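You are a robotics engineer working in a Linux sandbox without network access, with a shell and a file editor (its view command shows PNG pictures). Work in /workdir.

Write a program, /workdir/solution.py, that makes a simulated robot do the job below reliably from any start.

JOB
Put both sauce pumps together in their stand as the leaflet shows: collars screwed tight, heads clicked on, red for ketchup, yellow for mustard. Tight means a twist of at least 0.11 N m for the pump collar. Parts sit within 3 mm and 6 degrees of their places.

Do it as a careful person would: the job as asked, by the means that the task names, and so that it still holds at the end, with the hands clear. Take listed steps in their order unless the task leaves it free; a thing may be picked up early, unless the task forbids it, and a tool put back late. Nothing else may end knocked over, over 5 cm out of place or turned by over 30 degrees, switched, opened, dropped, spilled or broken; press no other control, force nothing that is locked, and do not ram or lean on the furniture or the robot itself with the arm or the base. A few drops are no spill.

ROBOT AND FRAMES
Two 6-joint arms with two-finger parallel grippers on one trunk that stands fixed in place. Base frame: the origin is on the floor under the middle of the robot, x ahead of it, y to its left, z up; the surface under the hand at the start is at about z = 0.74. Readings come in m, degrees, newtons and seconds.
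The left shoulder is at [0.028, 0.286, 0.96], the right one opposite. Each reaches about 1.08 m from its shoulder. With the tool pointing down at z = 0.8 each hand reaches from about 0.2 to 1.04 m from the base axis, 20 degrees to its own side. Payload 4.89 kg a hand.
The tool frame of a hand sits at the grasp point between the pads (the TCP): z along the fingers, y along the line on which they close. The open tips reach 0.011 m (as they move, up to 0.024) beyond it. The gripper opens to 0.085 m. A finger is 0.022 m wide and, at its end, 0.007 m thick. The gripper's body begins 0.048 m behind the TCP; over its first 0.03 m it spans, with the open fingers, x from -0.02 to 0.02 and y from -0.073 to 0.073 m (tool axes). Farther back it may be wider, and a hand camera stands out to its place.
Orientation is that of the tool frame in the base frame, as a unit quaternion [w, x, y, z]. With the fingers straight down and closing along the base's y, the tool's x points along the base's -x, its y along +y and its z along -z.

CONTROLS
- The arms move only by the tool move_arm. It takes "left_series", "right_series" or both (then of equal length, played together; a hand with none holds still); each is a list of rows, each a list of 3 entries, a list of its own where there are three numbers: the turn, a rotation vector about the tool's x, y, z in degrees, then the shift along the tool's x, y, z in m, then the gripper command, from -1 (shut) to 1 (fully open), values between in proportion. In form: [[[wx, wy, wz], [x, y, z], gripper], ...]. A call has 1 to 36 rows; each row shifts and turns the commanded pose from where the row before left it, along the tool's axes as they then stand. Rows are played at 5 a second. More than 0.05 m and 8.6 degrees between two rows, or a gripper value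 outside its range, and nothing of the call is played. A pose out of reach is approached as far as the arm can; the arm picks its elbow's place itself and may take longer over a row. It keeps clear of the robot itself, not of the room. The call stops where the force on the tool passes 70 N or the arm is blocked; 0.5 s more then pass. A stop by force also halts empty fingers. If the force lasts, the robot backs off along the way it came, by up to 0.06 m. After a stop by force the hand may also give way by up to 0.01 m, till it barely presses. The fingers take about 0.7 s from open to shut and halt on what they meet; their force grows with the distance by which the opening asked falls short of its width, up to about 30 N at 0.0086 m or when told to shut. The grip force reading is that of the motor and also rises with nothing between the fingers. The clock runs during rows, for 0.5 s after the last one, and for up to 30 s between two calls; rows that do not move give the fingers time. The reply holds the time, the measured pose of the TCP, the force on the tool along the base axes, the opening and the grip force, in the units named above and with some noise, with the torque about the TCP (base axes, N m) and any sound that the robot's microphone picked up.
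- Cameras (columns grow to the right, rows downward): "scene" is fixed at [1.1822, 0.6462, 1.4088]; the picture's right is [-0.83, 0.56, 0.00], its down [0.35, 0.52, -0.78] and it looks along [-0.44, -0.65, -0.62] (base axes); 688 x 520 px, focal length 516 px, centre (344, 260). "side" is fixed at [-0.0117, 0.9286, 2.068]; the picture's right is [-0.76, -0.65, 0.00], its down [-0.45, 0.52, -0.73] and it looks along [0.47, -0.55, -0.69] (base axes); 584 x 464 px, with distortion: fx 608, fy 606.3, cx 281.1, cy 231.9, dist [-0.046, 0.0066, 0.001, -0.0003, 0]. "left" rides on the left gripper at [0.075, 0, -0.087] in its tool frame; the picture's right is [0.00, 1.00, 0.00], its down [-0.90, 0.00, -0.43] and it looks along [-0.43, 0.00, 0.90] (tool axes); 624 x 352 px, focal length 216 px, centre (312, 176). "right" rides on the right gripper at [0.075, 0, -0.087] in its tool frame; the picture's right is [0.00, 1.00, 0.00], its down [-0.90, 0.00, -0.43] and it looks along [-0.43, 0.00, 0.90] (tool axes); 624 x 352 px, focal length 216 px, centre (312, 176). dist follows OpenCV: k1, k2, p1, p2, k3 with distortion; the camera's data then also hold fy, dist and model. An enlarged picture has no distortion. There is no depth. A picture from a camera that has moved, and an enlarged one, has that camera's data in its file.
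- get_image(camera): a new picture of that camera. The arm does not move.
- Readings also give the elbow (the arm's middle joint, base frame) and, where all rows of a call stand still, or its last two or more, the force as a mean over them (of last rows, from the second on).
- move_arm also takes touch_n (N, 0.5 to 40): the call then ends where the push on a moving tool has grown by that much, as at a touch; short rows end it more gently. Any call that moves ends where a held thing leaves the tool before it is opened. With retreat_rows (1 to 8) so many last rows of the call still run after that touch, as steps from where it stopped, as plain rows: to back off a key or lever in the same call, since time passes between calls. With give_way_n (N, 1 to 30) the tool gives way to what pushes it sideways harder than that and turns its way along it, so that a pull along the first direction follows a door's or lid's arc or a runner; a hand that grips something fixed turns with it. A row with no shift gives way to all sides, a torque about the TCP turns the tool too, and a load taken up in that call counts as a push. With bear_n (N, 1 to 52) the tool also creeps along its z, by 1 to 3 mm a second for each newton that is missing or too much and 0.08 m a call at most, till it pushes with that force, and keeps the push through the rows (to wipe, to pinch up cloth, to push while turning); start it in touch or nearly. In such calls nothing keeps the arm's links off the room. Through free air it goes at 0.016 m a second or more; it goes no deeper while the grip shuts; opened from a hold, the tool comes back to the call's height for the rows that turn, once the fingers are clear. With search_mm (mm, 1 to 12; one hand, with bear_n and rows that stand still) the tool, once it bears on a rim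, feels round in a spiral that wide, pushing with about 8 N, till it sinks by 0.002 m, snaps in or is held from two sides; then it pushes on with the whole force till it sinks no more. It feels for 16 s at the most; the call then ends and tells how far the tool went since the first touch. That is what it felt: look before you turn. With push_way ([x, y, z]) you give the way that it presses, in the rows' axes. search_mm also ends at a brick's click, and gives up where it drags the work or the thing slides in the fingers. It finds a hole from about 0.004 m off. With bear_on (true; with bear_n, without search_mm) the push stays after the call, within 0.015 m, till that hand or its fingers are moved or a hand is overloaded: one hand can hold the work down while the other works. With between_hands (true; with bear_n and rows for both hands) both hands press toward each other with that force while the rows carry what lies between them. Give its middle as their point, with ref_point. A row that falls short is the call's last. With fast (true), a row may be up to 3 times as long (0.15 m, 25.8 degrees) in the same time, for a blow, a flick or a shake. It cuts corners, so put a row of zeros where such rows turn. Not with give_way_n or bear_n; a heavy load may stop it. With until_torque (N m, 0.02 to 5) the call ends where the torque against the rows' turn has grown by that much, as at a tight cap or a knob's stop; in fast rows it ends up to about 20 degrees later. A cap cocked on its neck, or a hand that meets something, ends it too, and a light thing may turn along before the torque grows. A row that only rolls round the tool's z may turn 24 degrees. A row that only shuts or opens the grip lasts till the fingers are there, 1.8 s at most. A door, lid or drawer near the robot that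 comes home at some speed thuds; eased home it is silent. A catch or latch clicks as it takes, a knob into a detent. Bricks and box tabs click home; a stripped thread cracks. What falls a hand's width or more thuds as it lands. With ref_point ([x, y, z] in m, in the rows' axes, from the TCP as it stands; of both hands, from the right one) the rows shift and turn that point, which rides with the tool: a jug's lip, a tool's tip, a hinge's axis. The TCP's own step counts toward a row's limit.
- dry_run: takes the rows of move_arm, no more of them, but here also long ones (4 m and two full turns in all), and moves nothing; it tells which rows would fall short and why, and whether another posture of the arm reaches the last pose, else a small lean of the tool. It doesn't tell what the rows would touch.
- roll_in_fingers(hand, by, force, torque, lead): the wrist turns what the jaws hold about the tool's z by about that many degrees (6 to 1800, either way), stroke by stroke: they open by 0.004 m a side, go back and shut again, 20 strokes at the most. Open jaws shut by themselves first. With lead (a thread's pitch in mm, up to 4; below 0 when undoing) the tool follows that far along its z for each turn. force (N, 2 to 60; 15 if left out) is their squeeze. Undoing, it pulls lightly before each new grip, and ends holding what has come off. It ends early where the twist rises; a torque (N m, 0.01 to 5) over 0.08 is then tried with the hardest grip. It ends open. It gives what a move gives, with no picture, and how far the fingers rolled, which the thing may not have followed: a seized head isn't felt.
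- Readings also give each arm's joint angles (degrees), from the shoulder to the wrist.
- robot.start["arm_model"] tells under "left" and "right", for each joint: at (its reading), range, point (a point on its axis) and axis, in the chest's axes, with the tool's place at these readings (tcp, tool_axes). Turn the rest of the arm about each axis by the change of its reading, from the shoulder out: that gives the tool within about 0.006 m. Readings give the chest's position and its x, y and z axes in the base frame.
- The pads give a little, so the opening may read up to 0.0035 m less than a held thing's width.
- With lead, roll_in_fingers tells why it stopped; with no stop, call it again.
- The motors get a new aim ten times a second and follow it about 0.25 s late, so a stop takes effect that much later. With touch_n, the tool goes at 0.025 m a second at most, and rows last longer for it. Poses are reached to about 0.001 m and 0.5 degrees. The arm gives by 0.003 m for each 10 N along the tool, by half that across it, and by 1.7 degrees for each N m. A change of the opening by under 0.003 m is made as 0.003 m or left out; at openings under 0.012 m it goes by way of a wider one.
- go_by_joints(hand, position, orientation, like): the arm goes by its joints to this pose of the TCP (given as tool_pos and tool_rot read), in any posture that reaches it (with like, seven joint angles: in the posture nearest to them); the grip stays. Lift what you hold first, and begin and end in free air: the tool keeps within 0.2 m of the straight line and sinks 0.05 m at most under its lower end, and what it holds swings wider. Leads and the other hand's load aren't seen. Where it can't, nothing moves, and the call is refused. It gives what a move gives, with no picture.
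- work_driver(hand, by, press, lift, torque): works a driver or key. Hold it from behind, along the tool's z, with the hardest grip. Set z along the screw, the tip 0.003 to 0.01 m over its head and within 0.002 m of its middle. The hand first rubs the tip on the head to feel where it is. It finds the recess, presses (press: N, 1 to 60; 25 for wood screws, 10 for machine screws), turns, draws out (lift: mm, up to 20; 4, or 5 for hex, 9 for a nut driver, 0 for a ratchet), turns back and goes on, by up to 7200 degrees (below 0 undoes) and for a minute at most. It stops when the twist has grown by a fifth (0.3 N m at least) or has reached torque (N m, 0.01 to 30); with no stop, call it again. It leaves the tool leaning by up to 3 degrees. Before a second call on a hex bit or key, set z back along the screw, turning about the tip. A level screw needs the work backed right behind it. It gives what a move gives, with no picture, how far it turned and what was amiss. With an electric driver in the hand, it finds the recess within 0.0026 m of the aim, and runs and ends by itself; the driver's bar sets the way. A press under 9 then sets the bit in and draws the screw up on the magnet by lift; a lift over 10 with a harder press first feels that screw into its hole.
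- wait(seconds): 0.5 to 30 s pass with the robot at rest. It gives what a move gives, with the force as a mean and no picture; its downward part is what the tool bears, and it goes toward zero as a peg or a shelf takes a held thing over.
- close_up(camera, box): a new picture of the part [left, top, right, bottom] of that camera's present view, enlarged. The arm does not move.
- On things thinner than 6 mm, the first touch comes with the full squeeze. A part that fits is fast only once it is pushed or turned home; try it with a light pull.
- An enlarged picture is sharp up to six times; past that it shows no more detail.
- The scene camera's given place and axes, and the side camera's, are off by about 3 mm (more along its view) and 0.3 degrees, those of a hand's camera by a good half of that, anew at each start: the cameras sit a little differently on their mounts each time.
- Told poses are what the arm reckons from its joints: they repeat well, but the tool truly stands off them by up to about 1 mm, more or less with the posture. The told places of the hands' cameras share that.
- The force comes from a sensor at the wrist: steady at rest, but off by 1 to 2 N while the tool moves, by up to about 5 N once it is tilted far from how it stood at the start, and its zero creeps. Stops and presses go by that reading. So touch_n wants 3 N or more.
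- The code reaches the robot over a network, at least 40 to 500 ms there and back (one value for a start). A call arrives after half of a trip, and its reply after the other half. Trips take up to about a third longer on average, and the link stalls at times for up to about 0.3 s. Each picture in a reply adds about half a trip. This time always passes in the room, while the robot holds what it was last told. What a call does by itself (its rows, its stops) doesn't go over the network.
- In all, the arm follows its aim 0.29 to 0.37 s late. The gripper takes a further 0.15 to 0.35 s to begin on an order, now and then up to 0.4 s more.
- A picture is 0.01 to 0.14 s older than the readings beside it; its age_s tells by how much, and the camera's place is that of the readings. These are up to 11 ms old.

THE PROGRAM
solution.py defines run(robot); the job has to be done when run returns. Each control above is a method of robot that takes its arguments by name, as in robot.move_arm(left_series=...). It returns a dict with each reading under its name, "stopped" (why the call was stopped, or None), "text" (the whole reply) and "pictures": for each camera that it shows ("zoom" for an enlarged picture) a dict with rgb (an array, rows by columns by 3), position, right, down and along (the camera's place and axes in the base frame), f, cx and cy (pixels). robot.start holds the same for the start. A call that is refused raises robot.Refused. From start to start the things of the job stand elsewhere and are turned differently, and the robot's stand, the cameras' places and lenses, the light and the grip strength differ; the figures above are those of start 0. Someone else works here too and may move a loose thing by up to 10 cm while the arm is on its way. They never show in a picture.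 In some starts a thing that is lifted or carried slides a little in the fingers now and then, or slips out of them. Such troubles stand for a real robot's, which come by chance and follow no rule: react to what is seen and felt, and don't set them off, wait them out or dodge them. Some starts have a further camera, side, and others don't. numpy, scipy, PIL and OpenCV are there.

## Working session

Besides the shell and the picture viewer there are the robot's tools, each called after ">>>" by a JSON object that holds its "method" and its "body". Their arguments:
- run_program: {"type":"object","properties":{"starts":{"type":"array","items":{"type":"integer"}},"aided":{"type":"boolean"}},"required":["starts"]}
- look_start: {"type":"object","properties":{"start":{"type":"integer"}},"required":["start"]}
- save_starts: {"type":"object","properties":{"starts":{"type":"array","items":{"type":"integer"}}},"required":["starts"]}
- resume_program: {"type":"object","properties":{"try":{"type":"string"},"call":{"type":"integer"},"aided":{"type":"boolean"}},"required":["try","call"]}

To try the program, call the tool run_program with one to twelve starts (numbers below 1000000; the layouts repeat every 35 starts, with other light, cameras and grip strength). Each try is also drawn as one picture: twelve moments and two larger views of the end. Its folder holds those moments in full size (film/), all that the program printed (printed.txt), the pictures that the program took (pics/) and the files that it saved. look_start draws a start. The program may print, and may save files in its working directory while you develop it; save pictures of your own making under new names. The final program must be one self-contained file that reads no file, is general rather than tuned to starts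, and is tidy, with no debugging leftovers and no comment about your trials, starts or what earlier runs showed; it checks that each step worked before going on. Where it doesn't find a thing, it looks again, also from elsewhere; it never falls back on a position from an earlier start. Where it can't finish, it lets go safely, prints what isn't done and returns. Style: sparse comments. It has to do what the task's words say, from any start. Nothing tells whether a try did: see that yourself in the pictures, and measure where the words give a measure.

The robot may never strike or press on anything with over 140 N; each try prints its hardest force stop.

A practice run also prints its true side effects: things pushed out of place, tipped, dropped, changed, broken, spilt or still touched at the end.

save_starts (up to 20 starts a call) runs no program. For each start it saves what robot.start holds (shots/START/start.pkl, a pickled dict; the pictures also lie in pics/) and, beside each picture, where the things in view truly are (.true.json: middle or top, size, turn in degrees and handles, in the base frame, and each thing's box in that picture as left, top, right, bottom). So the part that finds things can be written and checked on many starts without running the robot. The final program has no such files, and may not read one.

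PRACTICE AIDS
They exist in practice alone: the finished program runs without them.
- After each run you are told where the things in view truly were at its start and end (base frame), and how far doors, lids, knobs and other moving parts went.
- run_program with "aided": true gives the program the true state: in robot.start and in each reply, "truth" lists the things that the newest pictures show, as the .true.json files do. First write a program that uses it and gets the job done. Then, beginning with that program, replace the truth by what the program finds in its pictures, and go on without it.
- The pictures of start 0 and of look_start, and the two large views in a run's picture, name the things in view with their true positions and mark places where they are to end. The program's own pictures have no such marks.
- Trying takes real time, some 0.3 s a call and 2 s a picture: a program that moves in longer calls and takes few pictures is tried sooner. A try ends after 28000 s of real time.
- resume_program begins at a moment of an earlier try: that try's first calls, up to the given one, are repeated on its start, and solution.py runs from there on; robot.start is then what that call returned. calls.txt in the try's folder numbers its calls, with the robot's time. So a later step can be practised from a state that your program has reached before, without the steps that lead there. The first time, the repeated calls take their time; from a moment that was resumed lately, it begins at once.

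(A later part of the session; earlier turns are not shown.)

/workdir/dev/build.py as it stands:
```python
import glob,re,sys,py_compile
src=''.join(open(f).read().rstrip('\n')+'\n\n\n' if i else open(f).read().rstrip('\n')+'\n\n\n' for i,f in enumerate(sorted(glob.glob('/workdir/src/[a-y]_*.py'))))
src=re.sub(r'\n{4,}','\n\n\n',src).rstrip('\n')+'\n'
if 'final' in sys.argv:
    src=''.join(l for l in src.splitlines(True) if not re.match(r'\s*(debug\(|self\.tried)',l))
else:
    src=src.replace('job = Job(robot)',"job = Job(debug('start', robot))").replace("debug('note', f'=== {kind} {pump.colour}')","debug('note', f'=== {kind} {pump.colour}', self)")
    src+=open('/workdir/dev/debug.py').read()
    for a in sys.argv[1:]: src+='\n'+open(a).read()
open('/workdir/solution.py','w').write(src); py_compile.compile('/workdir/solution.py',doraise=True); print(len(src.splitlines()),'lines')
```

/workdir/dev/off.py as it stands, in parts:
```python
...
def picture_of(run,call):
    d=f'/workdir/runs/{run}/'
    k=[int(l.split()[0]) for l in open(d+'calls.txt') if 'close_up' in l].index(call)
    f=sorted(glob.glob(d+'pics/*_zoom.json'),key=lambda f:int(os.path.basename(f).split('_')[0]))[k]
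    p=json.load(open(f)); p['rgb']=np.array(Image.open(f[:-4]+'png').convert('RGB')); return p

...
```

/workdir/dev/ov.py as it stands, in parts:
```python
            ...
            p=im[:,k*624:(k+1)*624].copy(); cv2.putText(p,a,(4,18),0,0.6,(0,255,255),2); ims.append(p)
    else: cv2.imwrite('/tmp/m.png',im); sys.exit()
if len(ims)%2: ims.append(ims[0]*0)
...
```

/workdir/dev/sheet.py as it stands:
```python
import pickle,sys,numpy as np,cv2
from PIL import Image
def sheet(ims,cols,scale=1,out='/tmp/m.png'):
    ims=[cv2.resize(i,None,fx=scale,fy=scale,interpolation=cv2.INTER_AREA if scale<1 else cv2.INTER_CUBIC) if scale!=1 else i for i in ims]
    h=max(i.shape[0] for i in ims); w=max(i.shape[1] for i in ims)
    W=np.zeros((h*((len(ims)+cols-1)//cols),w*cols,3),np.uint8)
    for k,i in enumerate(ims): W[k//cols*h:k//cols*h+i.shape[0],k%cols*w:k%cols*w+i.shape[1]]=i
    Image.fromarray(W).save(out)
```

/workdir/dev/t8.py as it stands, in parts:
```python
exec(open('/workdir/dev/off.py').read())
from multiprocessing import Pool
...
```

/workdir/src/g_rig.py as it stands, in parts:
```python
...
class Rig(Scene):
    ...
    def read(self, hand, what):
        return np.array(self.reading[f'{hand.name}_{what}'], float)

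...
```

>>> {"method": "run_program", "body": {"starts": [1412,1413,1414,1415,1416,1417,1418,1419,1420,1421,1422,1423]}}

```text
start 1412: the program ran to its end; ended at 1028 s after 450 calls; force stops 0; side effects: none; picture: runs/048_start1412/film.png
truly, at the start (base frame, m): sauce pump stand middle [0.83, 0.1, 0.765], turned -90.0 degrees; sauce jar middle [0.915, 0.487, 0.79], turned -22.0 degrees; steel jar cover middle [0.93, 0.325, 0.759], turned -90.0 degrees; pump barrel middle [0.731, 0.344, 0.801], turned 178.0 degrees; valve ball middle [0.694, 0.406, 0.748], turned 76.0 degrees; pump spring middle [0.725, 0.538, 0.75], turned -175.0 degrees; pump plunger middle [0.714, 0.28, 0.787], turned 12.0 degrees; sauce jar middle [0.877, -0.297, 0.79], turned -74.0 degrees; steel jar cover middle [0.916, -0.098, 0.759], turned 32.0 degrees; pump barrel middle [0.777, -0.298, 0.801], turned -168.0 degrees; valve ball middle [0.796, -0.201, 0.756], turned 172.0 degrees; pump spring middle [0.714, -0.079, 0.773], turned 176.0 degrees; pump plunger middle [0.752, -0.17, 0.787], turned -26.0 degrees; pump collar middle [0.775, 0.273, 0.756], turned 143.0 degrees; red pump head middle [0.743, 0.455, 0.759], turned -90.0 degrees; pump collar middle [0.706, -0.263, 0.756], turned 115.0 degrees
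truly, at the end (base frame, m): sauce pump stand middle [0.83, 0.1, 0.765], turned -90.0 degrees; sauce jar middle [0.83, 0.161, 0.79], turned -97.0 degrees; steel jar cover middle [0.83, 0.161, 0.838], turned -89.0 degrees; pump barrel middle [0.831, 0.16, 0.817], turned -167.0 degrees; valve ball middle [0.831, 0.16, 0.777], turned 54.0 degrees; pump spring middle [0.831, 0.16, 0.812], turned -3.0 degrees; pump plunger middle [0.831, 0.159, 0.876], turned -21.0 degrees; sauce jar middle [0.83, 0.04, 0.79], turned -16.0 degrees; steel jar cover middle [0.83, 0.04, 0.838], turned 80.0 degrees; pump barrel middle [0.83, 0.04, 0.817], turned -120.0 degrees; valve ball middle [0.83, 0.04, 0.777], turned -32.0 degrees; pump spring middle [0.83, 0.04, 0.812], turned -57.0 degrees; pump plunger middle [0.83, 0.039, 0.876], turned -120.0 degrees; pump collar middle [0.831, 0.16, 0.867], turned 126.0 degrees; red pump head middle [0.814, 0.158, 0.916], turned -90.0 degrees; pump collar middle [0.83, 0.04, 0.867], turned 136.0 degrees
Mishap: the cover has slipped out.
Mishap: the plunger has slipped out.
Both pumps are assembled.

start 1413: the program ran to its end; ended at 930 s after 426 calls; force stops 0; side effects: none; picture: runs/048_start1413/film.png
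truly, at the start (base frame, m): sauce pump stand middle [0.66, -0.063, 0.765], turned 97.0 degrees; sauce jar middle [0.952, 0.355, 0.788], turned -85.0 degrees; steel jar cover middle [0.88, 0.175, 0.759], turned -90.0 degrees; pump barrel middle [0.925, 0.262, 0.801], turned 167.0 degrees; valve ball middle [0.712, 0.188, 0.756], turned 100.0 degrees; pump spring middle [0.629, 0.113, 0.75], turned 92.0 degrees; pump plunger middle [0.666, 0.216, 0.787], turned -32.0 degrees; sauce jar middle [0.915, -0.456, 0.79], turned -72.0 degrees; steel jar cover middle [0.871, -0.257, 0.759], turned -86.0 degrees; pump barrel middle [0.675, -0.379, 0.801], turned -6.0 degrees; valve ball middle [0.721, -0.29, 0.756], turned 116.0 degrees; pump spring middle [0.899, -0.36, 0.773], turned 47.0 degrees; pump plunger middle [0.821, -0.418, 0.787], turned 43.0 degrees; pump collar middle [0.763, 0.114, 0.756], turned 50.0 degrees; red pump head middle [0.787, 0.355, 0.761], turned 38.0 degrees; pump collar middle [0.645, -0.288, 0.754], turned 2.0 degrees
truly, at the end (base frame, m): sauce pump stand middle [0.66, -0.063, 0.765], turned 97.0 degrees; sauce jar middle [0.669, -0.122, 0.79], turned -158.0 degrees; steel jar cover middle [0.67, -0.122, 0.838], turned 165.0 degrees; pump barrel middle [0.669, -0.122, 0.817], turned 63.0 degrees; valve ball middle [0.668, -0.121, 0.777], turned 23.0 degrees; pump spring middle [0.669, -0.122, 0.812], turned -143.0 degrees; pump plunger middle [0.669, -0.122, 0.876], turned -29.0 degrees; sauce jar middle [0.654, -0.003, 0.79], turned -58.0 degrees; steel jar cover middle [0.653, -0.004, 0.838], turned 33.0 degrees; pump barrel middle [0.652, -0.004, 0.817], turned -1.0 degrees; valve ball middle [0.652, -0.003, 0.777], turned -138.0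 degrees; pump spring middle [0.652, -0.004, 0.812], turned -160.0 degrees; pump plunger middle [0.653, -0.003, 0.876], turned 74.0 degrees; pump collar middle [0.669, -0.122, 0.867], turned -1.0 degrees; red pump head middle [0.685, -0.12, 0.916], turned 97.0 degrees; pump collar middle [0.652, -0.004, 0.867], turned -118.0 degrees
Mishap: the spring could not be taken.
Both pumps are assembled.

start 1414: the program ran to its end; ended at 903 s after 376 calls; force stops 0; side effects: none; picture: runs/048_start1414/film.png
truly, at the start (base frame, m): sauce pump stand middle [0.763, 0.097, 0.765], turned -91.0 degrees; sauce jar middle [0.901, 0.479, 0.79], turned 0.0 degrees; steel jar cover middle [0.88, 0.325, 0.759], turned -90.0 degrees; pump barrel middle [0.714, 0.37, 0.801], turned 22.0 degrees; valve ball middle [0.718, 0.429, 0.756], turned -155.0 degrees; pump spring middle [0.774, 0.28, 0.773], turned 125.0 degrees; pump plunger middle [0.807, 0.41, 0.787], turned 152.0 degrees; sauce jar middle [0.89, -0.297, 0.79], turned 9.0 degrees; steel jar cover middle [0.887, -0.101, 0.759], turned 85.0 degrees; pump barrel middle [0.774, -0.326, 0.793], turned -15.0 degrees; valve ball middle [0.698, -0.078, 0.756], turned -78.0 degrees; pump spring middle [0.628, -0.114, 0.75], turned 82.0 degrees; pump plunger middle [0.72, -0.21, 0.787], turned -74.0 degrees; pump collar middle [0.665, 0.261, 0.754], turned 155.0 degrees; red pump head middle [0.755, 0.53, 0.754], turned 175.0 degrees; pump collar middle [0.756, -0.067, 0.756], turned 96.0 degrees
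truly, at the end (base frame, m): sauce pump stand middle [0.763, 0.097, 0.765], turned -91.0 degrees; sauce jar middle [0.765, 0.158, 0.79], turned -73.0 degrees; steel jar cover middle [0.765, 0.158, 0.838], turned -74.0 degrees; pump barrel middle [0.765, 0.158, 0.817], turned 25.0 degrees; valve ball middle [0.765, 0.157, 0.777], turned -178.0 degrees; pump spring middle [0.766, 0.157, 0.812], turned -127.0 degrees; pump plunger middle [0.766, 0.157, 0.876], turned 114.0 degrees; sauce jar middle [0.762, 0.037, 0.79], turned 99.0 degrees; steel jar cover middle [0.762, 0.037, 0.838], turned 55.0 degrees; pump barrel middle [0.762, 0.037, 0.817], turned 1.0 degrees; valve ball middle [0.762, 0.036, 0.777], turned -135.0 degrees; pump spring middle [0.762, 0.037, 0.812], turned -38.0 degrees; pump plunger middle [0.762, 0.038, 0.876], turned -27.0 degrees; pump collar middle [0.765, 0.158, 0.867], turned -118.0 degrees; red pump head middle [0.75, 0.157, 0.916], turned -93.0 degrees; pump collar middle [0.762, 0.037, 0.867], turned 172.0 degrees
Both pumps are assembled.

start 1415: the program ran to its end; ended at 1180 s after 469 calls; force stops 0; side effects: none; picture: runs/048_start1415/film.png
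truly, at the start (base frame, m): sauce pump stand middle [0.775, 0.091, 0.765], turned -89.0 degrees; sauce jar middle [0.901, 0.467, 0.79], turned 5.0 degrees; steel jar cover middle [0.88, 0.325, 0.759], turned -90.0 degrees; pump barrel middle [0.714, 0.384, 0.801], turned 160.0 degrees; valve ball middle [0.806, 0.503, 0.756], turned -36.0 degrees; pump spring middle [0.626, 0.354, 0.75], turned -101.0 degrees; pump plunger middle [0.699, 0.205, 0.748], turned 5.0 degrees; sauce jar middle [0.9, -0.322, 0.789], turned -98.0 degrees; steel jar cover middle [0.911, -0.179, 0.759], turned -103.0 degrees; pump barrel middle [0.822, -0.358, 0.758], turned -151.0 degrees; valve ball middle [0.796, -0.075, 0.756], turned 109.0 degrees; pump spring middle [0.901, -0.086, 0.773], turned -70.0 degrees; pump plunger middle [0.674, -0.154, 0.787], turned -14.0 degrees; pump collar middle [0.768, 0.281, 0.756], turned 12.0 degrees; red pump head middle [0.662, 0.47, 0.759], turned 16.0 degrees; pump collar middle [0.656, -0.083, 0.756], turned -113.0 degrees
truly, at the end (base frame, m): sauce pump stand middle [0.775, 0.091, 0.765], turned -89.0 degrees; sauce jar middle [0.773, 0.151, 0.79], turned -71.0 degrees; steel jar cover middle [0.773, 0.151, 0.838], turned -89.0 degrees; pump barrel middle [0.774, 0.151, 0.817], turned -166.0 degrees; valve ball middle [0.775, 0.151, 0.777], turned -3.0 degrees; pump spring middle [0.774, 0.15, 0.812], turned 48.0 degrees; pump plunger middle [0.774, 0.15, 0.876], turned -60.0 degrees; sauce jar middle [0.777, 0.03, 0.79], turned 2.0 degrees; steel jar cover middle [0.777, 0.03, 0.838], turned -74.0 degrees; pump barrel middle [0.776, 0.031, 0.817], turned -100.0 degrees; valve ball middle [0.776, 0.031, 0.777], turned 72.0 degrees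; pump spring middle [0.776, 0.031, 0.812], turned -5.0 degrees; pump plunger middle [0.777, 0.031, 0.876], turned 2.0 degrees; pump collar middle [0.774, 0.151, 0.867], turned -60.0 degrees; red pump head middle [0.757, 0.148, 0.915], turned -88.0 degrees; pump collar middle [0.776, 0.031, 0.867], turned -63.0 degrees
Mishap: the spring could not be taken.
Mishap: the head could not be taken.
Both pumps are assembled.

start 1416: the program ran to its end; ended at 1124 s after 513 calls; force stops 0; side effects: none; picture: runs/048_start1416/film.png
truly, at the start (base frame, m): sauce pump stand middle [0.669, 0.011, 0.765], turned -78.0 degrees; sauce jar middle [0.948, 0.349, 0.789], turned -115.0 degrees; steel jar cover middle [0.88, 0.225, 0.759], turned -90.0 degrees; pump barrel middle [0.662, 0.455, 0.758], turned 42.0 degrees; valve ball middle [0.7, 0.176, 0.756], turned 41.0 degrees; pump spring middle [0.808, 0.437, 0.75], turned 12.0 degrees; pump plunger middle [0.809, 0.208, 0.787], turned 50.0 degrees; sauce jar middle [0.915, -0.377, 0.79], turned -10.0 degrees; steel jar cover middle [0.881, -0.226, 0.759], turned -91.0 degrees; pump barrel middle [0.793, -0.459, 0.758], turned 177.0 degrees; valve ball middle [0.808, -0.319, 0.756], turned 85.0 degrees; pump spring middle [0.775, -0.165, 0.773], turned -76.0 degrees; pump plunger middle [0.646, -0.111, 0.754], turned -2.0 degrees; pump collar middle [0.718, 0.241, 0.756], turned 159.0 degrees; red pump head middle [0.693, 0.355, 0.759], turned -90.0 degrees; pump collar middle [0.65, -0.279, 0.755], turned -19.0 degrees
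truly, at the end (base frame, m): sauce pump stand middle [0.669, 0.011, 0.765], turned -78.0 degrees; sauce jar middle [0.658, 0.07, 0.79], turned -168.0 degrees; steel jar cover middle [0.658, 0.071, 0.838], turned -135.0 degrees; pump barrel middle [0.658, 0.07, 0.817], turned 89.0 degrees; valve ball middle [0.658, 0.07, 0.777], turned 115.0 degrees; pump spring middle [0.658, 0.07, 0.812], turned -178.0 degrees; pump plunger middle [0.658, 0.07, 0.876], turned 67.0 degrees; sauce jar middle [0.681, -0.049, 0.79], turned 104.0 degrees; steel jar cover middle [0.681, -0.049, 0.838], turned -121.0 degrees; pump barrel middle [0.682, -0.048, 0.817], turned -112.0 degrees; pump spring middle [0.682, -0.048, 0.812], turned -74.0 degrees; pump plunger middle [0.682, -0.048, 0.876], turned -64.0 degrees; pump collar middle [0.658, 0.07, 0.867], turned 136.0 degrees; red pump head middle [0.642, 0.066, 0.916], turned -78.0 degrees; pump collar middle [0.682, -0.048, 0.867], turned -91.0 degrees; yellow pump head middle [0.666, -0.052, 0.915], turned -76.0 degrees
Mishap: the jar has slipped out.
Mishap: the collar has slipped out.
Both pumps are assembled.

start 1417: the program ran to its end; ended at 1098 s after 478 calls; force stops 0; side effects: none; picture: runs/048_start1417/film.png
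truly, at the start (base frame, m): sauce pump stand middle [0.78, -0.1, 0.765], turned -90.0 degrees; sauce jar middle [0.879, 0.279, 0.79], turned 99.0 degrees; steel jar cover middle [0.88, 0.125, 0.759], turned -90.0 degrees; pump barrel middle [0.775, 0.26, 0.801], turned -90.0 degrees; valve ball middle [0.803, 0.111, 0.756], turned 56.0 degrees; pump spring middle [0.646, 0.053, 0.765], turned 138.0 degrees; pump plunger middle [0.714, 0.138, 0.787], turned 124.0 degrees; sauce jar middle [0.912, -0.52, 0.789], turned -41.0 degrees; steel jar cover middle [0.88, -0.325, 0.759], turned -90.0 degrees; pump barrel middle [0.775, -0.46, 0.801], turned -90.0 degrees; valve ball middle [0.802, -0.327, 0.756], turned -32.0 degrees; pump spring middle [0.721, -0.249, 0.765], turned -169.0 degrees; pump plunger middle [0.735, -0.294, 0.787], turned 118.0 degrees; pump collar middle [0.71, 0.08, 0.756], turned -1.0 degrees; red pump head middle [0.652, 0.305, 0.759], turned -145.0 degrees; pump collar middle [0.677, -0.332, 0.756], turned 107.0 degrees
truly, at the end (base frame, m): sauce pump stand middle [0.78, -0.1, 0.765], turned -90.0 degrees; sauce jar middle [0.781, -0.04, 0.79], turned 24.0 degrees; steel jar cover middle [0.781, -0.04, 0.838], turned -90.0 degrees; pump barrel middle [0.78, -0.039, 0.817], turned -61.0 degrees; valve ball middle [0.781, -0.039, 0.777], turned 43.0 degrees; pump spring middle [0.78, -0.039, 0.812], turned 137.0 degrees; pump plunger middle [0.78, -0.038, 0.876], turned 48.0 degrees; sauce jar middle [0.78, -0.162, 0.79], turned 56.0 degrees; steel jar cover middle [0.78, -0.161, 0.838], turned 11.0 degrees; pump barrel middle [0.78, -0.16, 0.817], turned -76.0 degrees; valve ball middle [0.78, -0.16, 0.777], turned -62.0 degrees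; pump spring middle [0.78, -0.16, 0.812], turned -27.0 degrees; pump plunger middle [0.78, -0.16, 0.876], turned 148.0 degrees; pump collar middle [0.78, -0.039, 0.867], turned 54.0 degrees; red pump head middle [0.764, -0.038, 0.916], turned -89.0 degrees; pump collar middle [0.78, -0.16, 0.867], turned 84.0 degrees
Mishap: the ball could not be lined up as it was held.
Mishap: the spring has slipped out.
Both pumps are assembled.

start 1418: the program ran to its end; ended at 987 s after 383 calls; force stops 0; side effects: none; picture: runs/048_start1418/film.png
truly, at the start (base frame, m): sauce pump stand middle [0.689, -0.004, 0.765], turned -104.0 degrees; sauce jar middle [0.927, 0.393, 0.79], turned 3.0 degrees; steel jar cover middle [0.88, 0.225, 0.759], turned -90.0 degrees; pump barrel middle [0.838, 0.356, 0.801], turned 29.0 degrees; valve ball middle [0.727, 0.179, 0.756], turned -117.0 degrees; pump spring middle [0.771, 0.253, 0.773], turned -44.0 degrees; pump plunger middle [0.664, 0.18, 0.787], turned -172.0 degrees; sauce jar middle [0.954, -0.373, 0.788], turned 159.0 degrees; steel jar cover middle [0.88, -0.225, 0.759], turned -90.0 degrees; pump barrel middle [0.704, -0.292, 0.801], turned -116.0 degrees; valve ball middle [0.81, -0.18, 0.756], turned 9.0 degrees; pump spring middle [0.799, -0.438, 0.75], turned 180.0 degrees; pump plunger middle [0.693, -0.233, 0.787], turned 118.0 degrees; pump collar middle [0.7, 0.28, 0.756], turned -90.0 degrees; red pump head middle [0.651, 0.369, 0.759], turned -127.0 degrees; pump collar middle [0.751, -0.182, 0.756], turned -49.0 degrees
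truly, at the end (base frame, m): sauce pump stand middle [0.689, -0.004, 0.765], turned -104.0 degrees; sauce jar middle [0.705, 0.053, 0.79], turned -86.0 degrees; steel jar cover middle [0.704, 0.054, 0.838], turned -87.0 degrees; pump barrel middle [0.703, 0.054, 0.817], turned 17.0 degrees; valve ball middle [0.703, 0.054, 0.777], turned -100.0 degrees; pump spring middle [0.703, 0.054, 0.812], turned -11.0 degrees; pump plunger middle [0.703, 0.053, 0.876], turned 174.0 degrees; sauce jar middle [0.674, -0.063, 0.79], turned -172.0 degrees; steel jar cover middle [0.674, -0.063, 0.838], turned -120.0 degrees; pump barrel middle [0.674, -0.062, 0.817], turned -135.0 degrees; valve ball middle [0.674, -0.063, 0.777], turned 7.0 degrees; pump spring middle [0.674, -0.062, 0.812], turned 59.0 degrees; pump plunger middle [0.675, -0.062, 0.876], turned 178.0 degrees; pump collar middle [0.703, 0.054, 0.867], turned -130.0 degrees; red pump head middle [0.687, 0.057, 0.916], turned -104.0 degrees; pump collar middle [0.674, -0.062, 0.867], turned -12.0 degrees
Both pumps are assembled.

start 1419: the program ran to its end; ended at 1008 s after 481 calls; force stops 0; side effects: none; picture: runs/048_start1419/film.png
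truly, at the start (base frame, m): sauce pump stand middle [0.752, 0.016, 0.765], turned -84.0 degrees; sauce jar middle [0.891, 0.418, 0.789], turned 38.0 degrees; steel jar cover middle [0.88, 0.225, 0.759], turned -90.0 degrees; pump barrel middle [0.75, 0.46, 0.758], turned -118.0 degrees; valve ball middle [0.807, 0.216, 0.756], turned 32.0 degrees; pump spring middle [0.87, 0.312, 0.773], turned 106.0 degrees; pump plunger middle [0.772, 0.321, 0.787], turned 105.0 degrees; sauce jar middle [0.896, -0.358, 0.79], turned 178.0 degrees; steel jar cover middle [0.88, -0.225, 0.759], turned -90.0 degrees; pump barrel middle [0.566, -0.145, 0.758], turned 40.0 degrees; valve ball middle [0.753, -0.316, 0.756], turned -50.0 degrees; pump spring middle [0.729, -0.209, 0.773], turned -177.0 degrees; pump plunger middle [0.707, -0.42, 0.779], turned -147.0 degrees; pump collar middle [0.727, 0.27, 0.756], turned -15.0 degrees; red pump head middle [0.695, 0.343, 0.759], turned 89.0 degrees; pump collar middle [0.644, -0.229, 0.754], turned 172.0 degrees
truly, at the end (base frame, m): sauce pump stand middle [0.752, 0.016, 0.765], turned -84.0 degrees; sauce jar middle [0.746, 0.076, 0.79], turned -44.0 degrees; steel jar cover middle [0.746, 0.075, 0.838], turned -75.0 degrees; pump barrel middle [0.746, 0.075, 0.817], turned 155.0 degrees; valve ball middle [0.746, 0.074, 0.777], turned -18.0 degrees; pump spring middle [0.746, 0.075, 0.812], turned 120.0 degrees; pump plunger middle [0.746, 0.075, 0.876], turned 39.0 degrees; sauce jar middle [0.759, -0.044, 0.79], turned -77.0 degrees; steel jar cover middle [0.758, -0.043, 0.838], turned -105.0 degrees; pump barrel middle [0.759, -0.043, 0.817], turned -116.0 degrees; valve ball middle [0.759, -0.043, 0.777], turned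 55.0 degrees; pump spring middle [0.759, -0.043, 0.812], turned 126.0 degrees; pump plunger middle [0.758, -0.043, 0.876], turned -117.0 degrees; pump collar middle [0.746, 0.075, 0.867], turned -13.0 degrees; red pump head middle [0.73, 0.074, 0.916], turned -82.0 degrees; pump collar middle [0.759, -0.043, 0.867], turned -177.0 degrees
Mishap: the head does not sit right.
Both pumps are assembled.

start 1420: the program ran to its end; ended at 990 s after 424 calls; force stops 0; side effects: none; picture: runs/048_start1420/film.png
truly, at the start (base frame, m): sauce pump stand middle [0.675, -0.006, 0.765], turned -91.0 degrees; sauce jar middle [0.95, 0.398, 0.789], turned -42.0 degrees; steel jar cover middle [0.88, 0.225, 0.759], turned -90.0 degrees; pump barrel middle [0.777, 0.397, 0.801], turned -66.0 degrees; valve ball middle [0.762, 0.248, 0.756], turned 15.0 degrees; pump spring middle [0.775, 0.215, 0.773], turned -90.0 degrees; pump plunger middle [0.616, 0.195, 0.779], turned 152.0 degrees; sauce jar middle [0.888, -0.359, 0.79], turned -19.0 degrees; steel jar cover middle [0.88, -0.225, 0.759], turned -90.0 degrees; pump barrel middle [0.775, -0.36, 0.801], turned -90.0 degrees; valve ball middle [0.723, -0.217, 0.756], turned 107.0 degrees; pump spring middle [0.687, -0.276, 0.773], turned -151.0 degrees; pump plunger middle [0.678, -0.233, 0.787], turned 121.0 degrees; pump collar middle [0.756, 0.156, 0.754], turned -5.0 degrees; red pump head middle [0.678, 0.356, 0.759], turned -1.0 degrees; pump collar middle [0.791, -0.156, 0.755], turned -8.0 degrees
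truly, at the end (base frame, m): sauce pump stand middle [0.675, -0.006, 0.765], turned -91.0 degrees; sauce jar middle [0.678, 0.055, 0.79], turned -108.0 degrees; steel jar cover middle [0.677, 0.054, 0.838], turned -75.0 degrees; pump barrel middle [0.677, 0.054, 0.817], turned -59.0 degrees; valve ball middle [0.677, 0.053, 0.777], turned 73.0 degrees; pump spring middle [0.677, 0.054, 0.812], turned -75.0 degrees; pump plunger middle [0.677, 0.054, 0.876], turned -179.0 degrees; sauce jar middle [0.674, -0.066, 0.79], turned 85.0 degrees; steel jar cover middle [0.674, -0.065, 0.838], turned -75.0 degrees; pump barrel middle [0.674, -0.066, 0.817], turned -75.0 degrees; valve ball middle [0.674, -0.066, 0.777], turned 123.0 degrees; pump spring middle [0.674, -0.066, 0.812], turned -109.0 degrees; pump plunger middle [0.674, -0.066, 0.876], turned 122.0 degrees; pump collar middle [0.677, 0.054, 0.867], turned 71.0 degrees; red pump head middle [0.661, 0.054, 0.916], turned -92.0 degrees; pump collar middle [0.674, -0.066, 0.867], turned -52.0 degrees
Mishap: the head has slipped out.
Both pumps are assembled.

start 1421: the program ran to its end; ended at 859 s after 545 calls; force stops 0; side effects: none; picture: runs/048_start1421/film.png
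truly, at the start (base frame, m): sauce pump stand middle [0.761, 0.052, 0.765], turned -90.0 degrees; sauce jar middle [0.953, 0.428, 0.788], turned 31.0 degrees; steel jar cover middle [0.88, 0.275, 0.759], turned -90.0 degrees; pump barrel middle [0.775, 0.41, 0.801], turned -90.0 degrees; valve ball middle [0.657, 0.296, 0.756], turned 123.0 degrees; pump spring middle [0.781, 0.503, 0.75], turned -2.0 degrees; pump plunger middle [0.718, 0.269, 0.787], turned 96.0 degrees; sauce jar middle [0.947, -0.315, 0.789], turned -46.0 degrees; steel jar cover middle [0.88, -0.175, 0.759], turned -90.0 degrees; pump barrel middle [0.842, -0.415, 0.758], turned 113.0 degrees; valve ball middle [0.704, -0.295, 0.756], turned 110.0 degrees; pump spring middle [0.811, -0.252, 0.773], turned -4.0 degrees; pump plunger middle [0.739, -0.118, 0.787], turned -145.0 degrees; pump collar middle [0.656, 0.225, 0.755], turned 76.0 degrees; red pump head middle [0.725, 0.332, 0.759], turned -37.0 degrees; pump collar middle [0.646, -0.131, 0.754], turned 25.0 degrees
truly, at the end (base frame, m): sauce pump stand middle [0.761, 0.052, 0.765], turned -90.0 degrees; sauce jar middle [0.761, 0.111, 0.79], turned -36.0 degrees; steel jar cover middle [0.761, 0.112, 0.838], turned -87.0 degrees; pump barrel middle [0.775, 0.41, 0.801], turned -90.0 degrees; valve ball middle [0.657, 0.296, 0.756], turned 123.0 degrees; pump spring middle [0.781, 0.503, 0.75], turned -2.0 degrees; pump plunger middle [0.718, 0.269, 0.787], turned 96.0 degrees; sauce jar middle [0.763, -0.008, 0.79], turned -9.0 degrees; steel jar cover middle [0.874, -0.174, 0.759], turned -144.0 degrees; pump barrel middle [0.842, -0.415, 0.758], turned 113.0 degrees; valve ball middle [0.704, -0.295, 0.756], turned 111.0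 degrees; pump spring middle [0.811, -0.252, 0.773], turned -4.0 degrees; pump plunger middle [0.739, -0.118, 0.787], turned -145.0 degrees; pump collar middle [0.656, 0.225, 0.755], turned 76.0 degrees; red pump head middle [0.725, 0.332, 0.759], turned -37.0 degrees; pump collar middle [0.646, -0.131, 0.754], turned 25.0 degrees
Mishap: the cover caught on its way down.
Mishap: the cover caught on its way down.
Mishap: the jar is not where it was.
Mishap: the jar is not where it was.
Mishap: the jar is not where it was.
Mishap: the jar is not where it was.
Mishap: the jar is not where it was.
Mishap: the jar is not where it was.
Mishap: the jar is not where it was.
Mishap: the jar is not where it was.
Mishap: the jar is not where it was.
Mishap: the jar is not where it was.
Mishap: the jar is not where it was.
Mishap: the jar is not where it was.
Stopped: too many mishaps.
Not done on the red pump: put on the barrel, put on the ball, put on the spring, put on the plunger, put on the collar, put on the head, tighten the collar.
Not done on the yellow pump: put on the cover, put on the barrel, put on the ball, put on the spring, put on the plunger, put on the collar, put on the head, tighten the collar.

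start 1422: the program ran to its end; ended at 901 s after 387 calls; force stops 0; side effects: none; picture: runs/048_start1422/film.png
truly, at the start (base frame, m): sauce pump stand middle [0.669, 0.002, 0.765], turned 97.0 degrees; sauce jar middle [0.926, 0.416, 0.79], turned -121.0 degrees; steel jar cover middle [0.88, 0.225, 0.759], turned -90.0 degrees; pump barrel middle [0.603, 0.42, 0.758], turned -96.0 degrees; valve ball middle [0.778, 0.25, 0.756], turned -151.0 degrees; pump spring middle [0.663, 0.332, 0.773], turned 166.0 degrees; pump plunger middle [0.835, 0.3, 0.787], turned 125.0 degrees; sauce jar middle [0.921, -0.418, 0.789], turned 69.0 degrees; steel jar cover middle [0.88, -0.225, 0.759], turned -90.0 degrees; pump barrel middle [0.679, -0.356, 0.801], turned -107.0 degrees; valve ball middle [0.664, -0.217, 0.756], turned 165.0 degrees; pump spring middle [0.795, -0.404, 0.773], turned -139.0 degrees; pump plunger middle [0.783, -0.172, 0.787], turned 156.0 degrees; pump collar middle [0.726, 0.261, 0.756], turned -163.0 degrees; red pump head middle [0.631, 0.23, 0.754], turned -84.0 degrees; pump collar middle [0.718, -0.186, 0.756], turned -80.0 degrees
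truly, at the end (base frame, m): sauce pump stand middle [0.669, 0.002, 0.765], turned 97.0 degrees; sauce jar middle [0.677, -0.058, 0.79], turned 149.0 degrees; steel jar cover middle [0.676, -0.058, 0.838], turned -104.0 degrees; pump barrel middle [0.676, -0.058, 0.817], turned 74.0 degrees; valve ball middle [0.676, -0.058, 0.777], turned 6.0 degrees; pump spring middle [0.676, -0.058, 0.812], turned -117.0 degrees; pump plunger middle [0.677, -0.058, 0.876], turned 138.0 degrees; sauce jar middle [0.661, 0.061, 0.79], turned -156.0 degrees; steel jar cover middle [0.661, 0.061, 0.838], turned 149.0 degrees; pump barrel middle [0.661, 0.06, 0.817], turned -69.0 degrees; valve ball middle [0.662, 0.06, 0.777], turned 41.0 degrees; pump spring middle [0.661, 0.06, 0.812], turned -169.0 degrees; pump plunger middle [0.662, 0.06, 0.876], turned 117.0 degrees; pump collar middle [0.676, -0.058, 0.867], turned 157.0 degrees; red pump head middle [0.693, -0.054, 0.915], turned 101.0 degrees; pump collar middle [0.661, 0.06, 0.867], turned -131.0 degrees
Both pumps are assembled.

start 1423: the program ran to its end; ended at 1139 s after 581 calls; force stops 0; side effects: none; picture: runs/048_start1423/film.png
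truly, at the start (base frame, m): sauce pump stand middle [0.767, 0.055, 0.765], turned -87.0 degrees; sauce jar middle [0.878, 0.447, 0.79], turned 84.0 degrees; steel jar cover middle [0.88, 0.275, 0.759], turned -90.0 degrees; pump barrel middle [0.692, 0.328, 0.801], turned -134.0 degrees; valve ball middle [0.764, 0.312, 0.756], turned 126.0 degrees; pump spring middle [0.711, 0.486, 0.75], turned -168.0 degrees; pump plunger middle [0.799, 0.253, 0.787], turned 165.0 degrees; sauce jar middle [0.88, -0.29, 0.79], turned -90.0 degrees; steel jar cover middle [0.85, -0.148, 0.759], turned 112.0 degrees; pump barrel middle [0.751, -0.185, 0.801], turned -5.0 degrees; valve ball middle [0.882, -0.368, 0.748], turned 58.0 degrees; pump spring middle [0.739, -0.236, 0.773], turned 171.0 degrees; pump plunger middle [0.662, -0.196, 0.787], turned 92.0 degrees; pump collar middle [0.705, 0.217, 0.756], turned 180.0 degrees; red pump head middle [0.719, 0.397, 0.759], turned -85.0 degrees; pump collar middle [0.68, -0.261, 0.756], turned 2.0 degrees
truly, at the end (base frame, m): sauce pump stand middle [0.767, 0.055, 0.765], turned -87.0 degrees; sauce jar middle [0.764, 0.115, 0.79], turned 9.0 degrees; steel jar cover middle [0.763, 0.115, 0.838], turned -105.0 degrees; pump barrel middle [0.764, 0.115, 0.817], turned 138.0 degrees; valve ball middle [0.77, -0.007, 0.777], turned 51.0 degrees; pump spring middle [0.764, 0.114, 0.812], turned -5.0 degrees; pump plunger middle [0.764, 0.114, 0.876], turned 1.0 degrees; sauce jar middle [0.77, -0.005, 0.79], turned -1.0 degrees; steel jar cover middle [0.769, -0.005, 0.838], turned -135.0 degrees; pump barrel middle [0.77, -0.006, 0.817], turned -16.0 degrees; pump spring middle [0.77, -0.006, 0.812], turned -137.0 degrees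; pump plunger middle [0.77, -0.006, 0.876], turned 118.0 degrees; pump collar middle [0.764, 0.115, 0.867], turned -158.0 degrees; red pump head middle [0.747, 0.112, 0.915], turned -87.0 degrees; pump collar middle [0.77, -0.006, 0.867], turned 167.0 degrees; yellow pump head middle [0.754, -0.008, 0.916], turned -87.0 degrees
Mishap: the cover has slipped out.
Mishap: the ball is not where it was.
Mishap: the ball is not where it was.
Mishap: no ball is to be seen.
Both pumps are assembled.
```

View /workdir/runs/048_start1421/film.png

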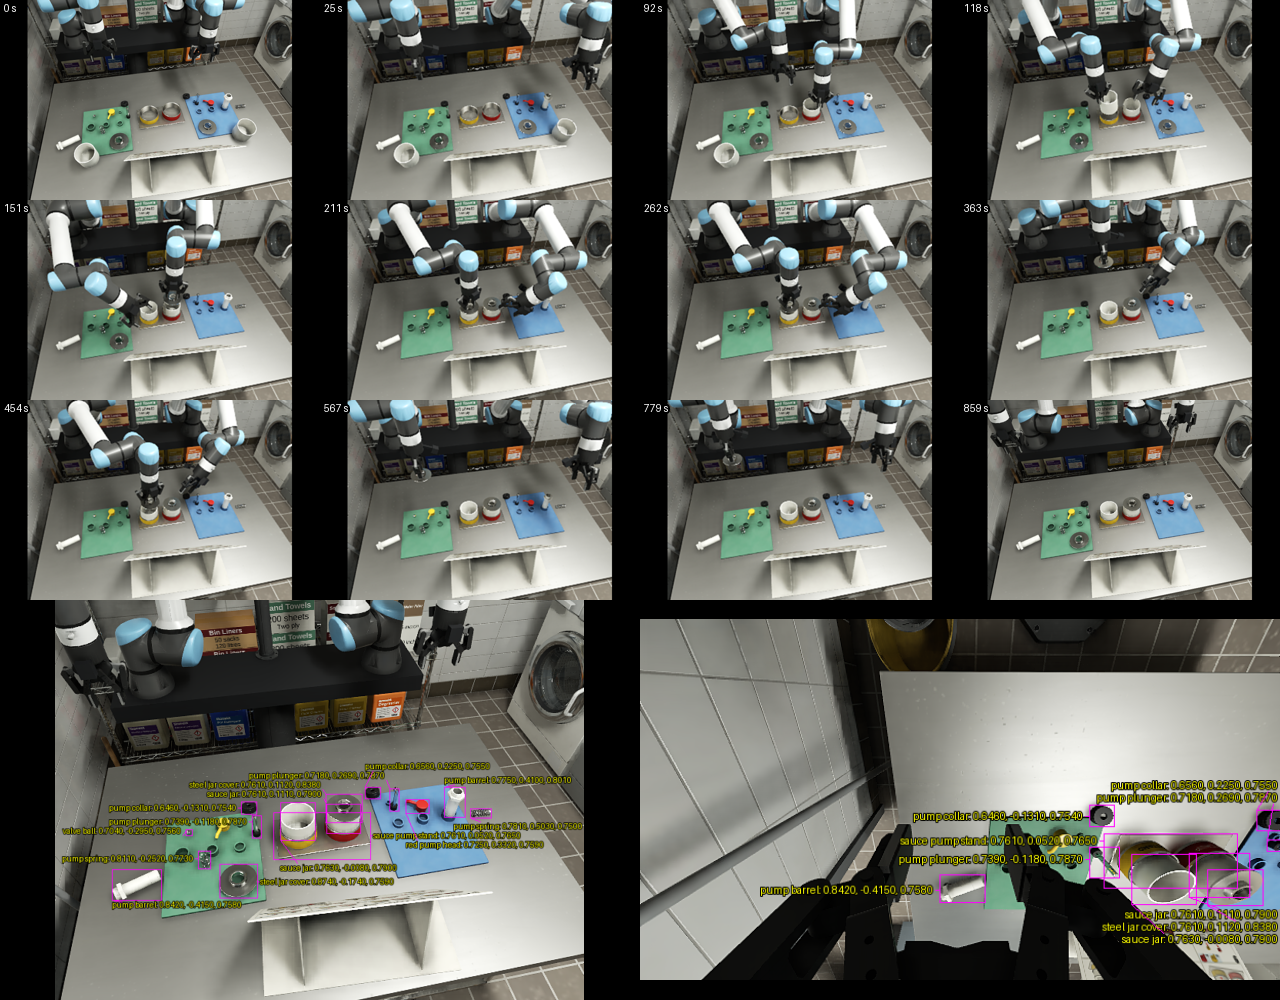

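```bash
cd /workdir; awk '{t=$2; if ($4=="close_up") printf "[%s:%s] ", $1, t; else printf "%s ", $1}' runs/048_start1421/calls.txt | fold -w 200 | sed -n 2,12p; grep -v "move_arm$\|close_up$" runs/048_start1421/calls.txt | head -20
```

```text
30 [31:68.3] 32 33 34 35 36 37 [38:85.0] [39:85.3] 40 41 42 [43:95.8] [44:96.0] 45 46 [47:102.2] 48 49 50 51 52 53 [54:119.9] [55:120.1] 56 57 58 [59:130.6] [60:130.8] 61 62 [63:136.4] 64 65 66 67 68 
69 [70:153.3] [71:153.5] 72 73 74 [75:160.9] [76:161.2] 77 78 [79:167.6] 80 81 82 83 84 85 [86:184.9] [87:185.1] 88 89 90 [91:192.1] [92:192.4] 93 [94:194.3] [95:194.5] 96 97 98 99 100 101 102 103 104
 105 106 107 108 109 110 111 112 113 114 115 116 117 118 119 120 121 122 123 124 125 126 127 128 129 130 131 132 133 134 [135:256.3] [136:256.6] 137 138 139 [140:263.9] [141:264.1] 142 143 144 145 146
 147 148 149 150 151 152 153 154 155 156 157 158 159 160 161 162 163 164 165 166 167 168 169 170 171 172 173 174 175 176 177 178 179 180 181 [182:333.5] [183:333.8] 184 [185:336.0] [186:336.2] 187 [18
8:339.3] [189:339.6] 190 [191:342.7] [192:342.9] 193 [194:345.3] [195:345.5] 196 [197:348.6] [198:348.9] 199 [200:351.9] [201:352.2] 202 [203:355.3] [204:355.5] 205 206 207 [208:369.8] [209:370.1] 210
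 211 [212:379.3] [213:379.6] 214 [215:381.8] [216:382.0] 217 [218:385.1] [219:385.4] 220 [221:388.5] [222:388.7] 223 [224:391.9] [225:392.1] 226 [227:395.2] [228:395.4] 229 [230:398.5] [231:398.7] 232
 [233:401.8] [234:402.1] 235 236 237 [238:414.8] [239:415.0] 240 241 [242:423.2] [243:423.4] 244 [245:425.6] [246:425.9] 247 [248:428.3] [249:428.5] 250 [251:430.8] [252:431.0] 253 [254:434.1] [255:43
4.3] 256 [257:437.4] [258:437.7] 259 [260:440.8] [261:441.0] 262 [263:443.2] [264:443.5] 265 266 267 [268:456.6] [269:456.9] 270 271 [272:464.8] [273:465.0] 274 [275:467.2] [276:467.5] 277 [278:469.7]
 [279:470.0] 280 [281:472.3] [282:472.6] 283 [284:475.6] [285:475.9] 286 [287:479.0] [288:479.2] 289 [290:481.6] [291:481.8] 292 [293:484.1] [294:484.3] 295 296 297 [298:498.7] [299:499.0] 300 301 [30
2:507.5] [303:507.7] 304 [305:509.9] [306:510.1] 307 [308:513.2] [309:513.5] 310 [311:516.6] [312:516.8] 313 [314:519.9] [315:520.1] 316 [317:523.4] [318:523.7] 319 [320:526.8] [321:527.0] 322 [323:53
0.2] [324:530.4] 325 326 327 [328:543.0] [329:543.3] 330 331 [332:552.5] [333:552.7] 334 [335:555.1] [336:555.4] 337 [338:558.4] [339:558.7] 340 [341:561.8] [342:562.0] 343 [344:564.4] [345:564.6] 346
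```

```bash
cd /workdir; cat > dev/pics.py <<'E'
exec(open('/workdir/dev/off.py').read())
run=sys.argv[1]; ims=[]
for c in map(int,sys.argv[2:]):
    p=picture_of(run,c); im=cv2.resize(p['rgb'],(468,264),interpolation=cv2.INTER_AREA)
    cv2.putText(im,str(c),(4,16),0,0.55,(255,0,255),2); ims.append(im)
while len(ims)%3: ims.append(ims[0]*0)
cv2.imwrite('/tmp/m.png',np.vstack([np.hstack(ims[i:i+3]) for i in range(0,len(ims),3)])[...,::-1])
E
python3 dev/pics.py 048_start1421 59 60 79 86 87 91 92 94 95 135 136 140 141 208 209
```

```text
(no output)
```

View /tmp/m.png

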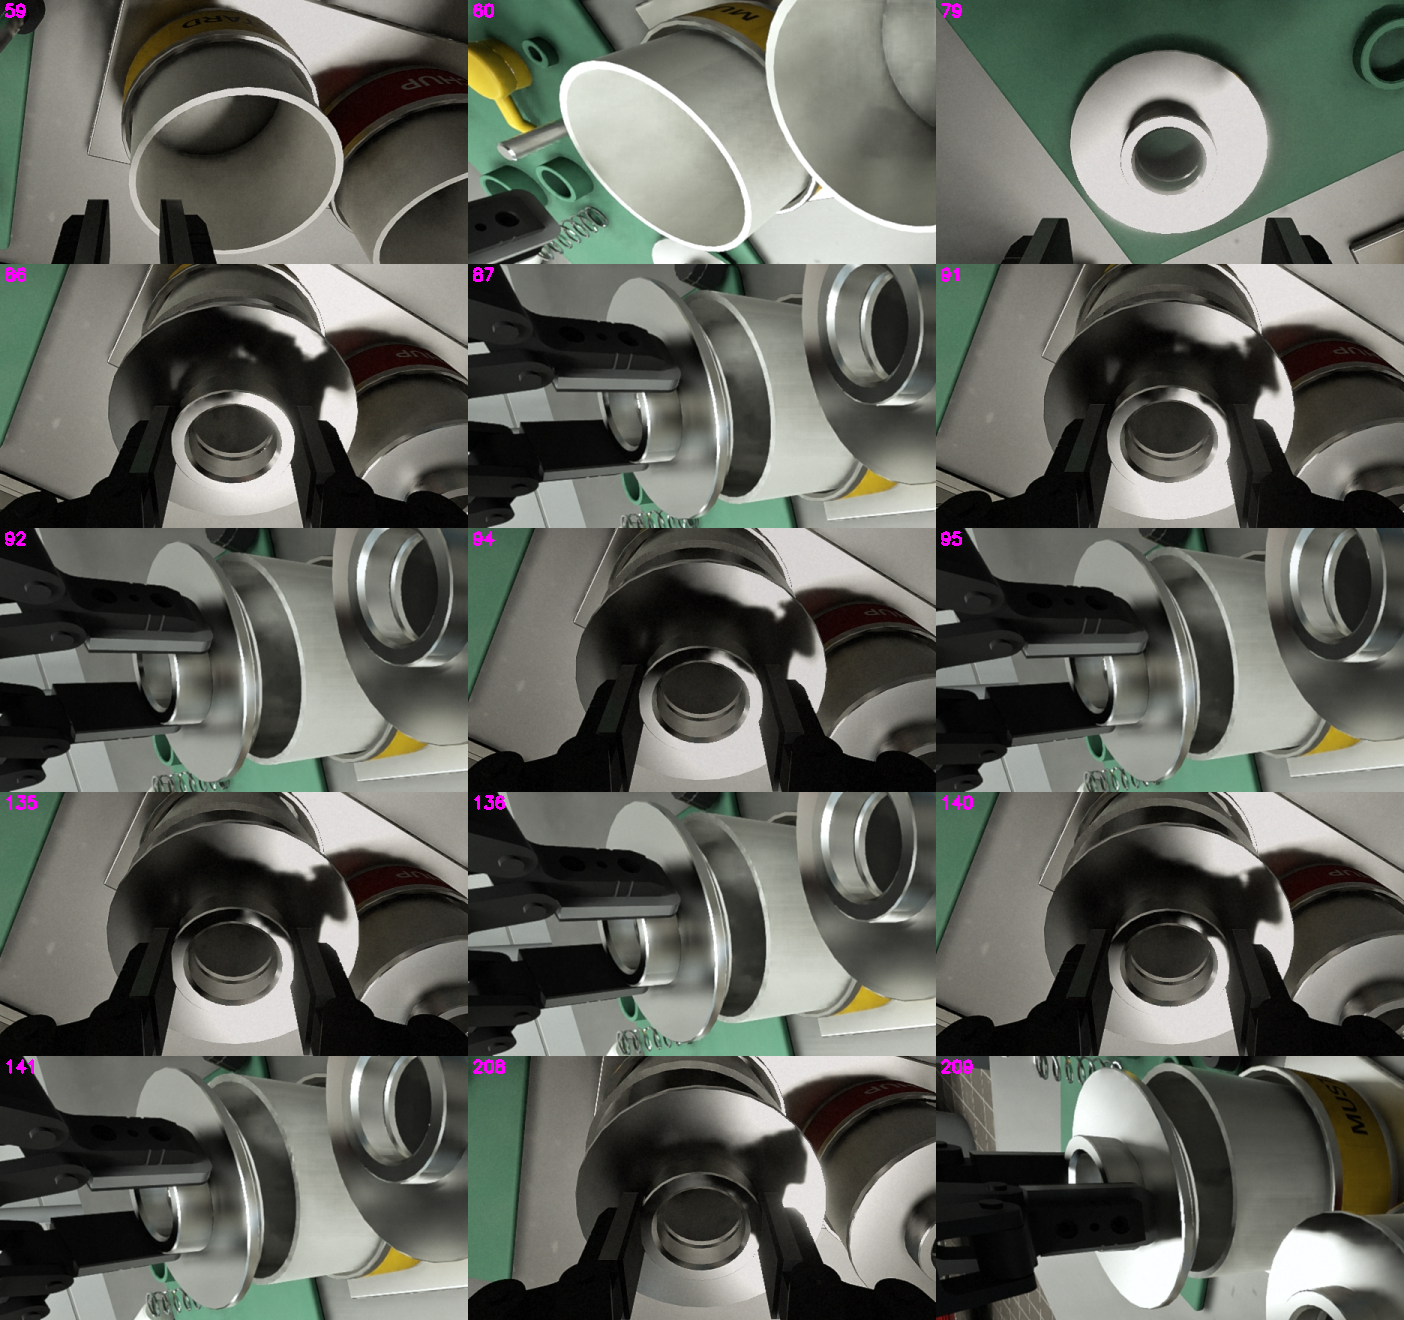

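```bash
cd /workdir; python3 dev/build.py; cat dev/debug.py; cat dev/ov.py
```

```text
2246 lines


import os, pickle, time, traceback
np.set_printoptions(precision=1, suppress=True, linewidth=200, sign=' ')
_D = {'n': 0, 'truth': [], 'log': open('log.txt', 'w'), 'pics': 0, 't0': time.process_time()}
_N = {'sauce jar': 'jar', 'steel jar cover': 'cover', 'pump barrel': 'barrel', 'valve ball': 'ball', 'pump spring': 'spring', 'pump plunger': 'plunger',
      'pump collar': 'collar', 'red pump head': 'head', 'yellow pump head': 'head', 'sauce pump stand': 'stand'}


def _log(*a):
    print(*a, file=_D['log'], flush=True)


def _err(thing):
    c = thing.middle if thing.kind != 'head' else at(thing.T, 0.0155, 0, 0.011)
    tr = [t for t in _D['truth'] if _N.get(t['name']) == thing.kind]
    if not tr:
        return ''
    t = min(tr, key=lambda t: np.linalg.norm(c - t['centre']))
    return f" TRUE err {(c - t['centre']) * 1000} tilt {t['tilt']}"


def _overlay(view, things, others):
    im = np.ascontiguousarray(view.rgb.astype(np.uint8))
    for t in things:
        for u, v in contour(t, view, others)[1]:
            cv2.circle(im, (int(round(u)), int(round(v))), 1, (255, 0, 255), -1)
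    return im


def _save(name, im):
    os.makedirs('ov', exist_ok=True)
    _D['n'] += 1
    cv2.imwrite(f"ov/{_D['n']:03d}_{name}.jpg", im[..., ::-1], [cv2.IMWRITE_JPEG_QUALITY, 88])
    return _D['n']


def debug(what, *a):
    if what == 'start':
        robot = a[0]
        class Spy:
            Refused = robot.Refused
            start = robot.start
            def __getattr__(self, name):
                def call(**k):
                    r = getattr(robot, name)(**k)
                    _D['calls'] = _D.get('calls', 0) + 1
                    if r.get('truth'):
                        _D['truth'] = r['truth'] + [t for t in _D['truth'] if name == 'close_up' and _D.get('last') == 'close_up' and not any(
                            o['name'] == t['name'] and np.linalg.norm(np.subtract(o['centre'], t['centre'])) < 0.004 for o in r['truth'])]
                    _D['last'] = name
                    return r
                return call
        return Spy()
    if what == 'note':
        _log(' ', a[0])
        if a[0].startswith('==='):
            _log(f"   call {_D.get('calls')} cpu {time.process_time() - _D['t0']:.0f}")
            if len(a) > 1:
                job = a[1]
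                os.makedirs('state', exist_ok=True)
                pickle.dump({'things': [(t.kind, t.T, t.colour, t.score) for t in job.things],
                             'pumps': [{k: job.things.index(p) for k, p in q.parts.items()} for q in job.pumps],
                             'hands': {n: {k: v for k, v in vars(h).items() if k != 'held'} for n, h in job.hands.items()}}, open(f"state/{_D.get('calls')}.pkl", 'wb'))
    elif what == 'play':
        job, paths, options, r = a
        job.reading = r
        extra = [l for l in r['text'].split('\n') if l and not l.startswith(('left_', 'right_', 'chest', 'time_s', 'left joints', 'right joints', 'stopped'))]
        if r['stopped'] or extra or any(not close(job.tool(h), P[-1], 0.0025, 1.5) and len(P) <= 36 for h, P in paths.items()):
            h = next(iter(paths))
            _log(f"    [{_D.get('calls')} t{r['time_s']}] {h.name} at {job.tool(h)[:3, 3] * 1000} F {job.read(h, 'force')} gap {job.read(h, 'finger_gap') * 1000:.1f} {options} {(r['stopped'] or '')[:70]} {extra}")
    elif what == 'view':
        a[2].call = _D.get('calls')
        a[2].name = a[1].name
    elif what == 'fit':
        job, tag, views, thing, before, others, *score = a
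        n = _save(f'{tag}_{thing.kind}', np.hstack([_overlay(v, [thing], others) for v in views]))
        os.makedirs('fits', exist_ok=True)
        pickle.dump({'tag': tag, 'kind': thing.kind, 'T': thing.T, 'before': before, 'things': [(t.kind, t.T, t.colour) for t in job.things], 'truth': _D['truth'],
                     'views': [(v.call, v.name, v.eye, job.hands[v.name].gap, job.hands[v.name].mount_error) for v in views]}, open(f'fits/{n:03d}.pkl', 'wb'))
        old = Thing(thing.kind, before)
        _log(f"    #{n} {tag} {thing.kind} s{thing.score:.2f} seen {thing.seen:.2f}" + (f' judged {score[0]:.2f}' if score else '') +
             f" moved {(thing.middle - old.middle) * 1000} {angle(thing.axis, old.axis):.1f}d tilt {angle(thing.axis, UP):.1f}" + _err(thing))
    elif what == 'survey':
        job, views = a
        ims = [cv2.resize(_overlay(v, job.things, job.others()), None, fx=0.6, fy=0.6, interpolation=cv2.INTER_AREA) for v in views]
        n = _save('survey', np.vstack([np.hstack(ims[i:i + 4]) for i in range(0, len(ims), 4)]))
        _log(f'  #{n} survey ' + '; '.join(f'{t.kind[:6]} {t.score:.2f}' + (f' t{angle(t.axis, UP):.0f}' if t.axis[2] < 0.998 else '') for t in job.things))
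    elif what == 'grasp':
        job, part, g = a
        G = inverse(part.T) @ g.T
        _log(f"    grasp {g.hand.name} {part.kind} at {part.middle * 1000} tilt {angle(part.axis, UP):.0f} lean {angle(g.T[:3, 2], -UP):.0f}/{angle(G[:3, 2], -UP):.0f} low {finger_low(G, g.width) * 1000:.1f} open {g.opening * 1000:.0f}")
    elif what == 'trouble':
        _log(f"  TROUBLE [{_D.get('calls')} t{a[0].reading['time_s']}] {type(a[1]).__name__}: {a[1]}")
import sys,glob,cv2,numpy as np
# usage: ov.py run_start idx... [cols]
d=f'/workdir/runs/{sys.argv[1]}/ov/'
ims=[]
for a in sys.argv[2:]:
    im=cv2.imread(glob.glob(d+f'{int(a):03d}_*')[0])
    if im.shape[0]==352:
        for k in range(im.shape[1]//624):
            p=im[:,k*624:(k+1)*624].copy(); cv2.putText(p,a,(4,18),0,0.6,(0,255,255),2); ims.append(p)
    else: cv2.imwrite('/tmp/m.png',im); sys.exit()
if len(ims)%2: ims.append(ims[0]*0)
cv2.imwrite('/tmp/m.png',np.vstack([np.hstack(ims[i:i+2]) for i in range(0,len(ims),2)]))
```

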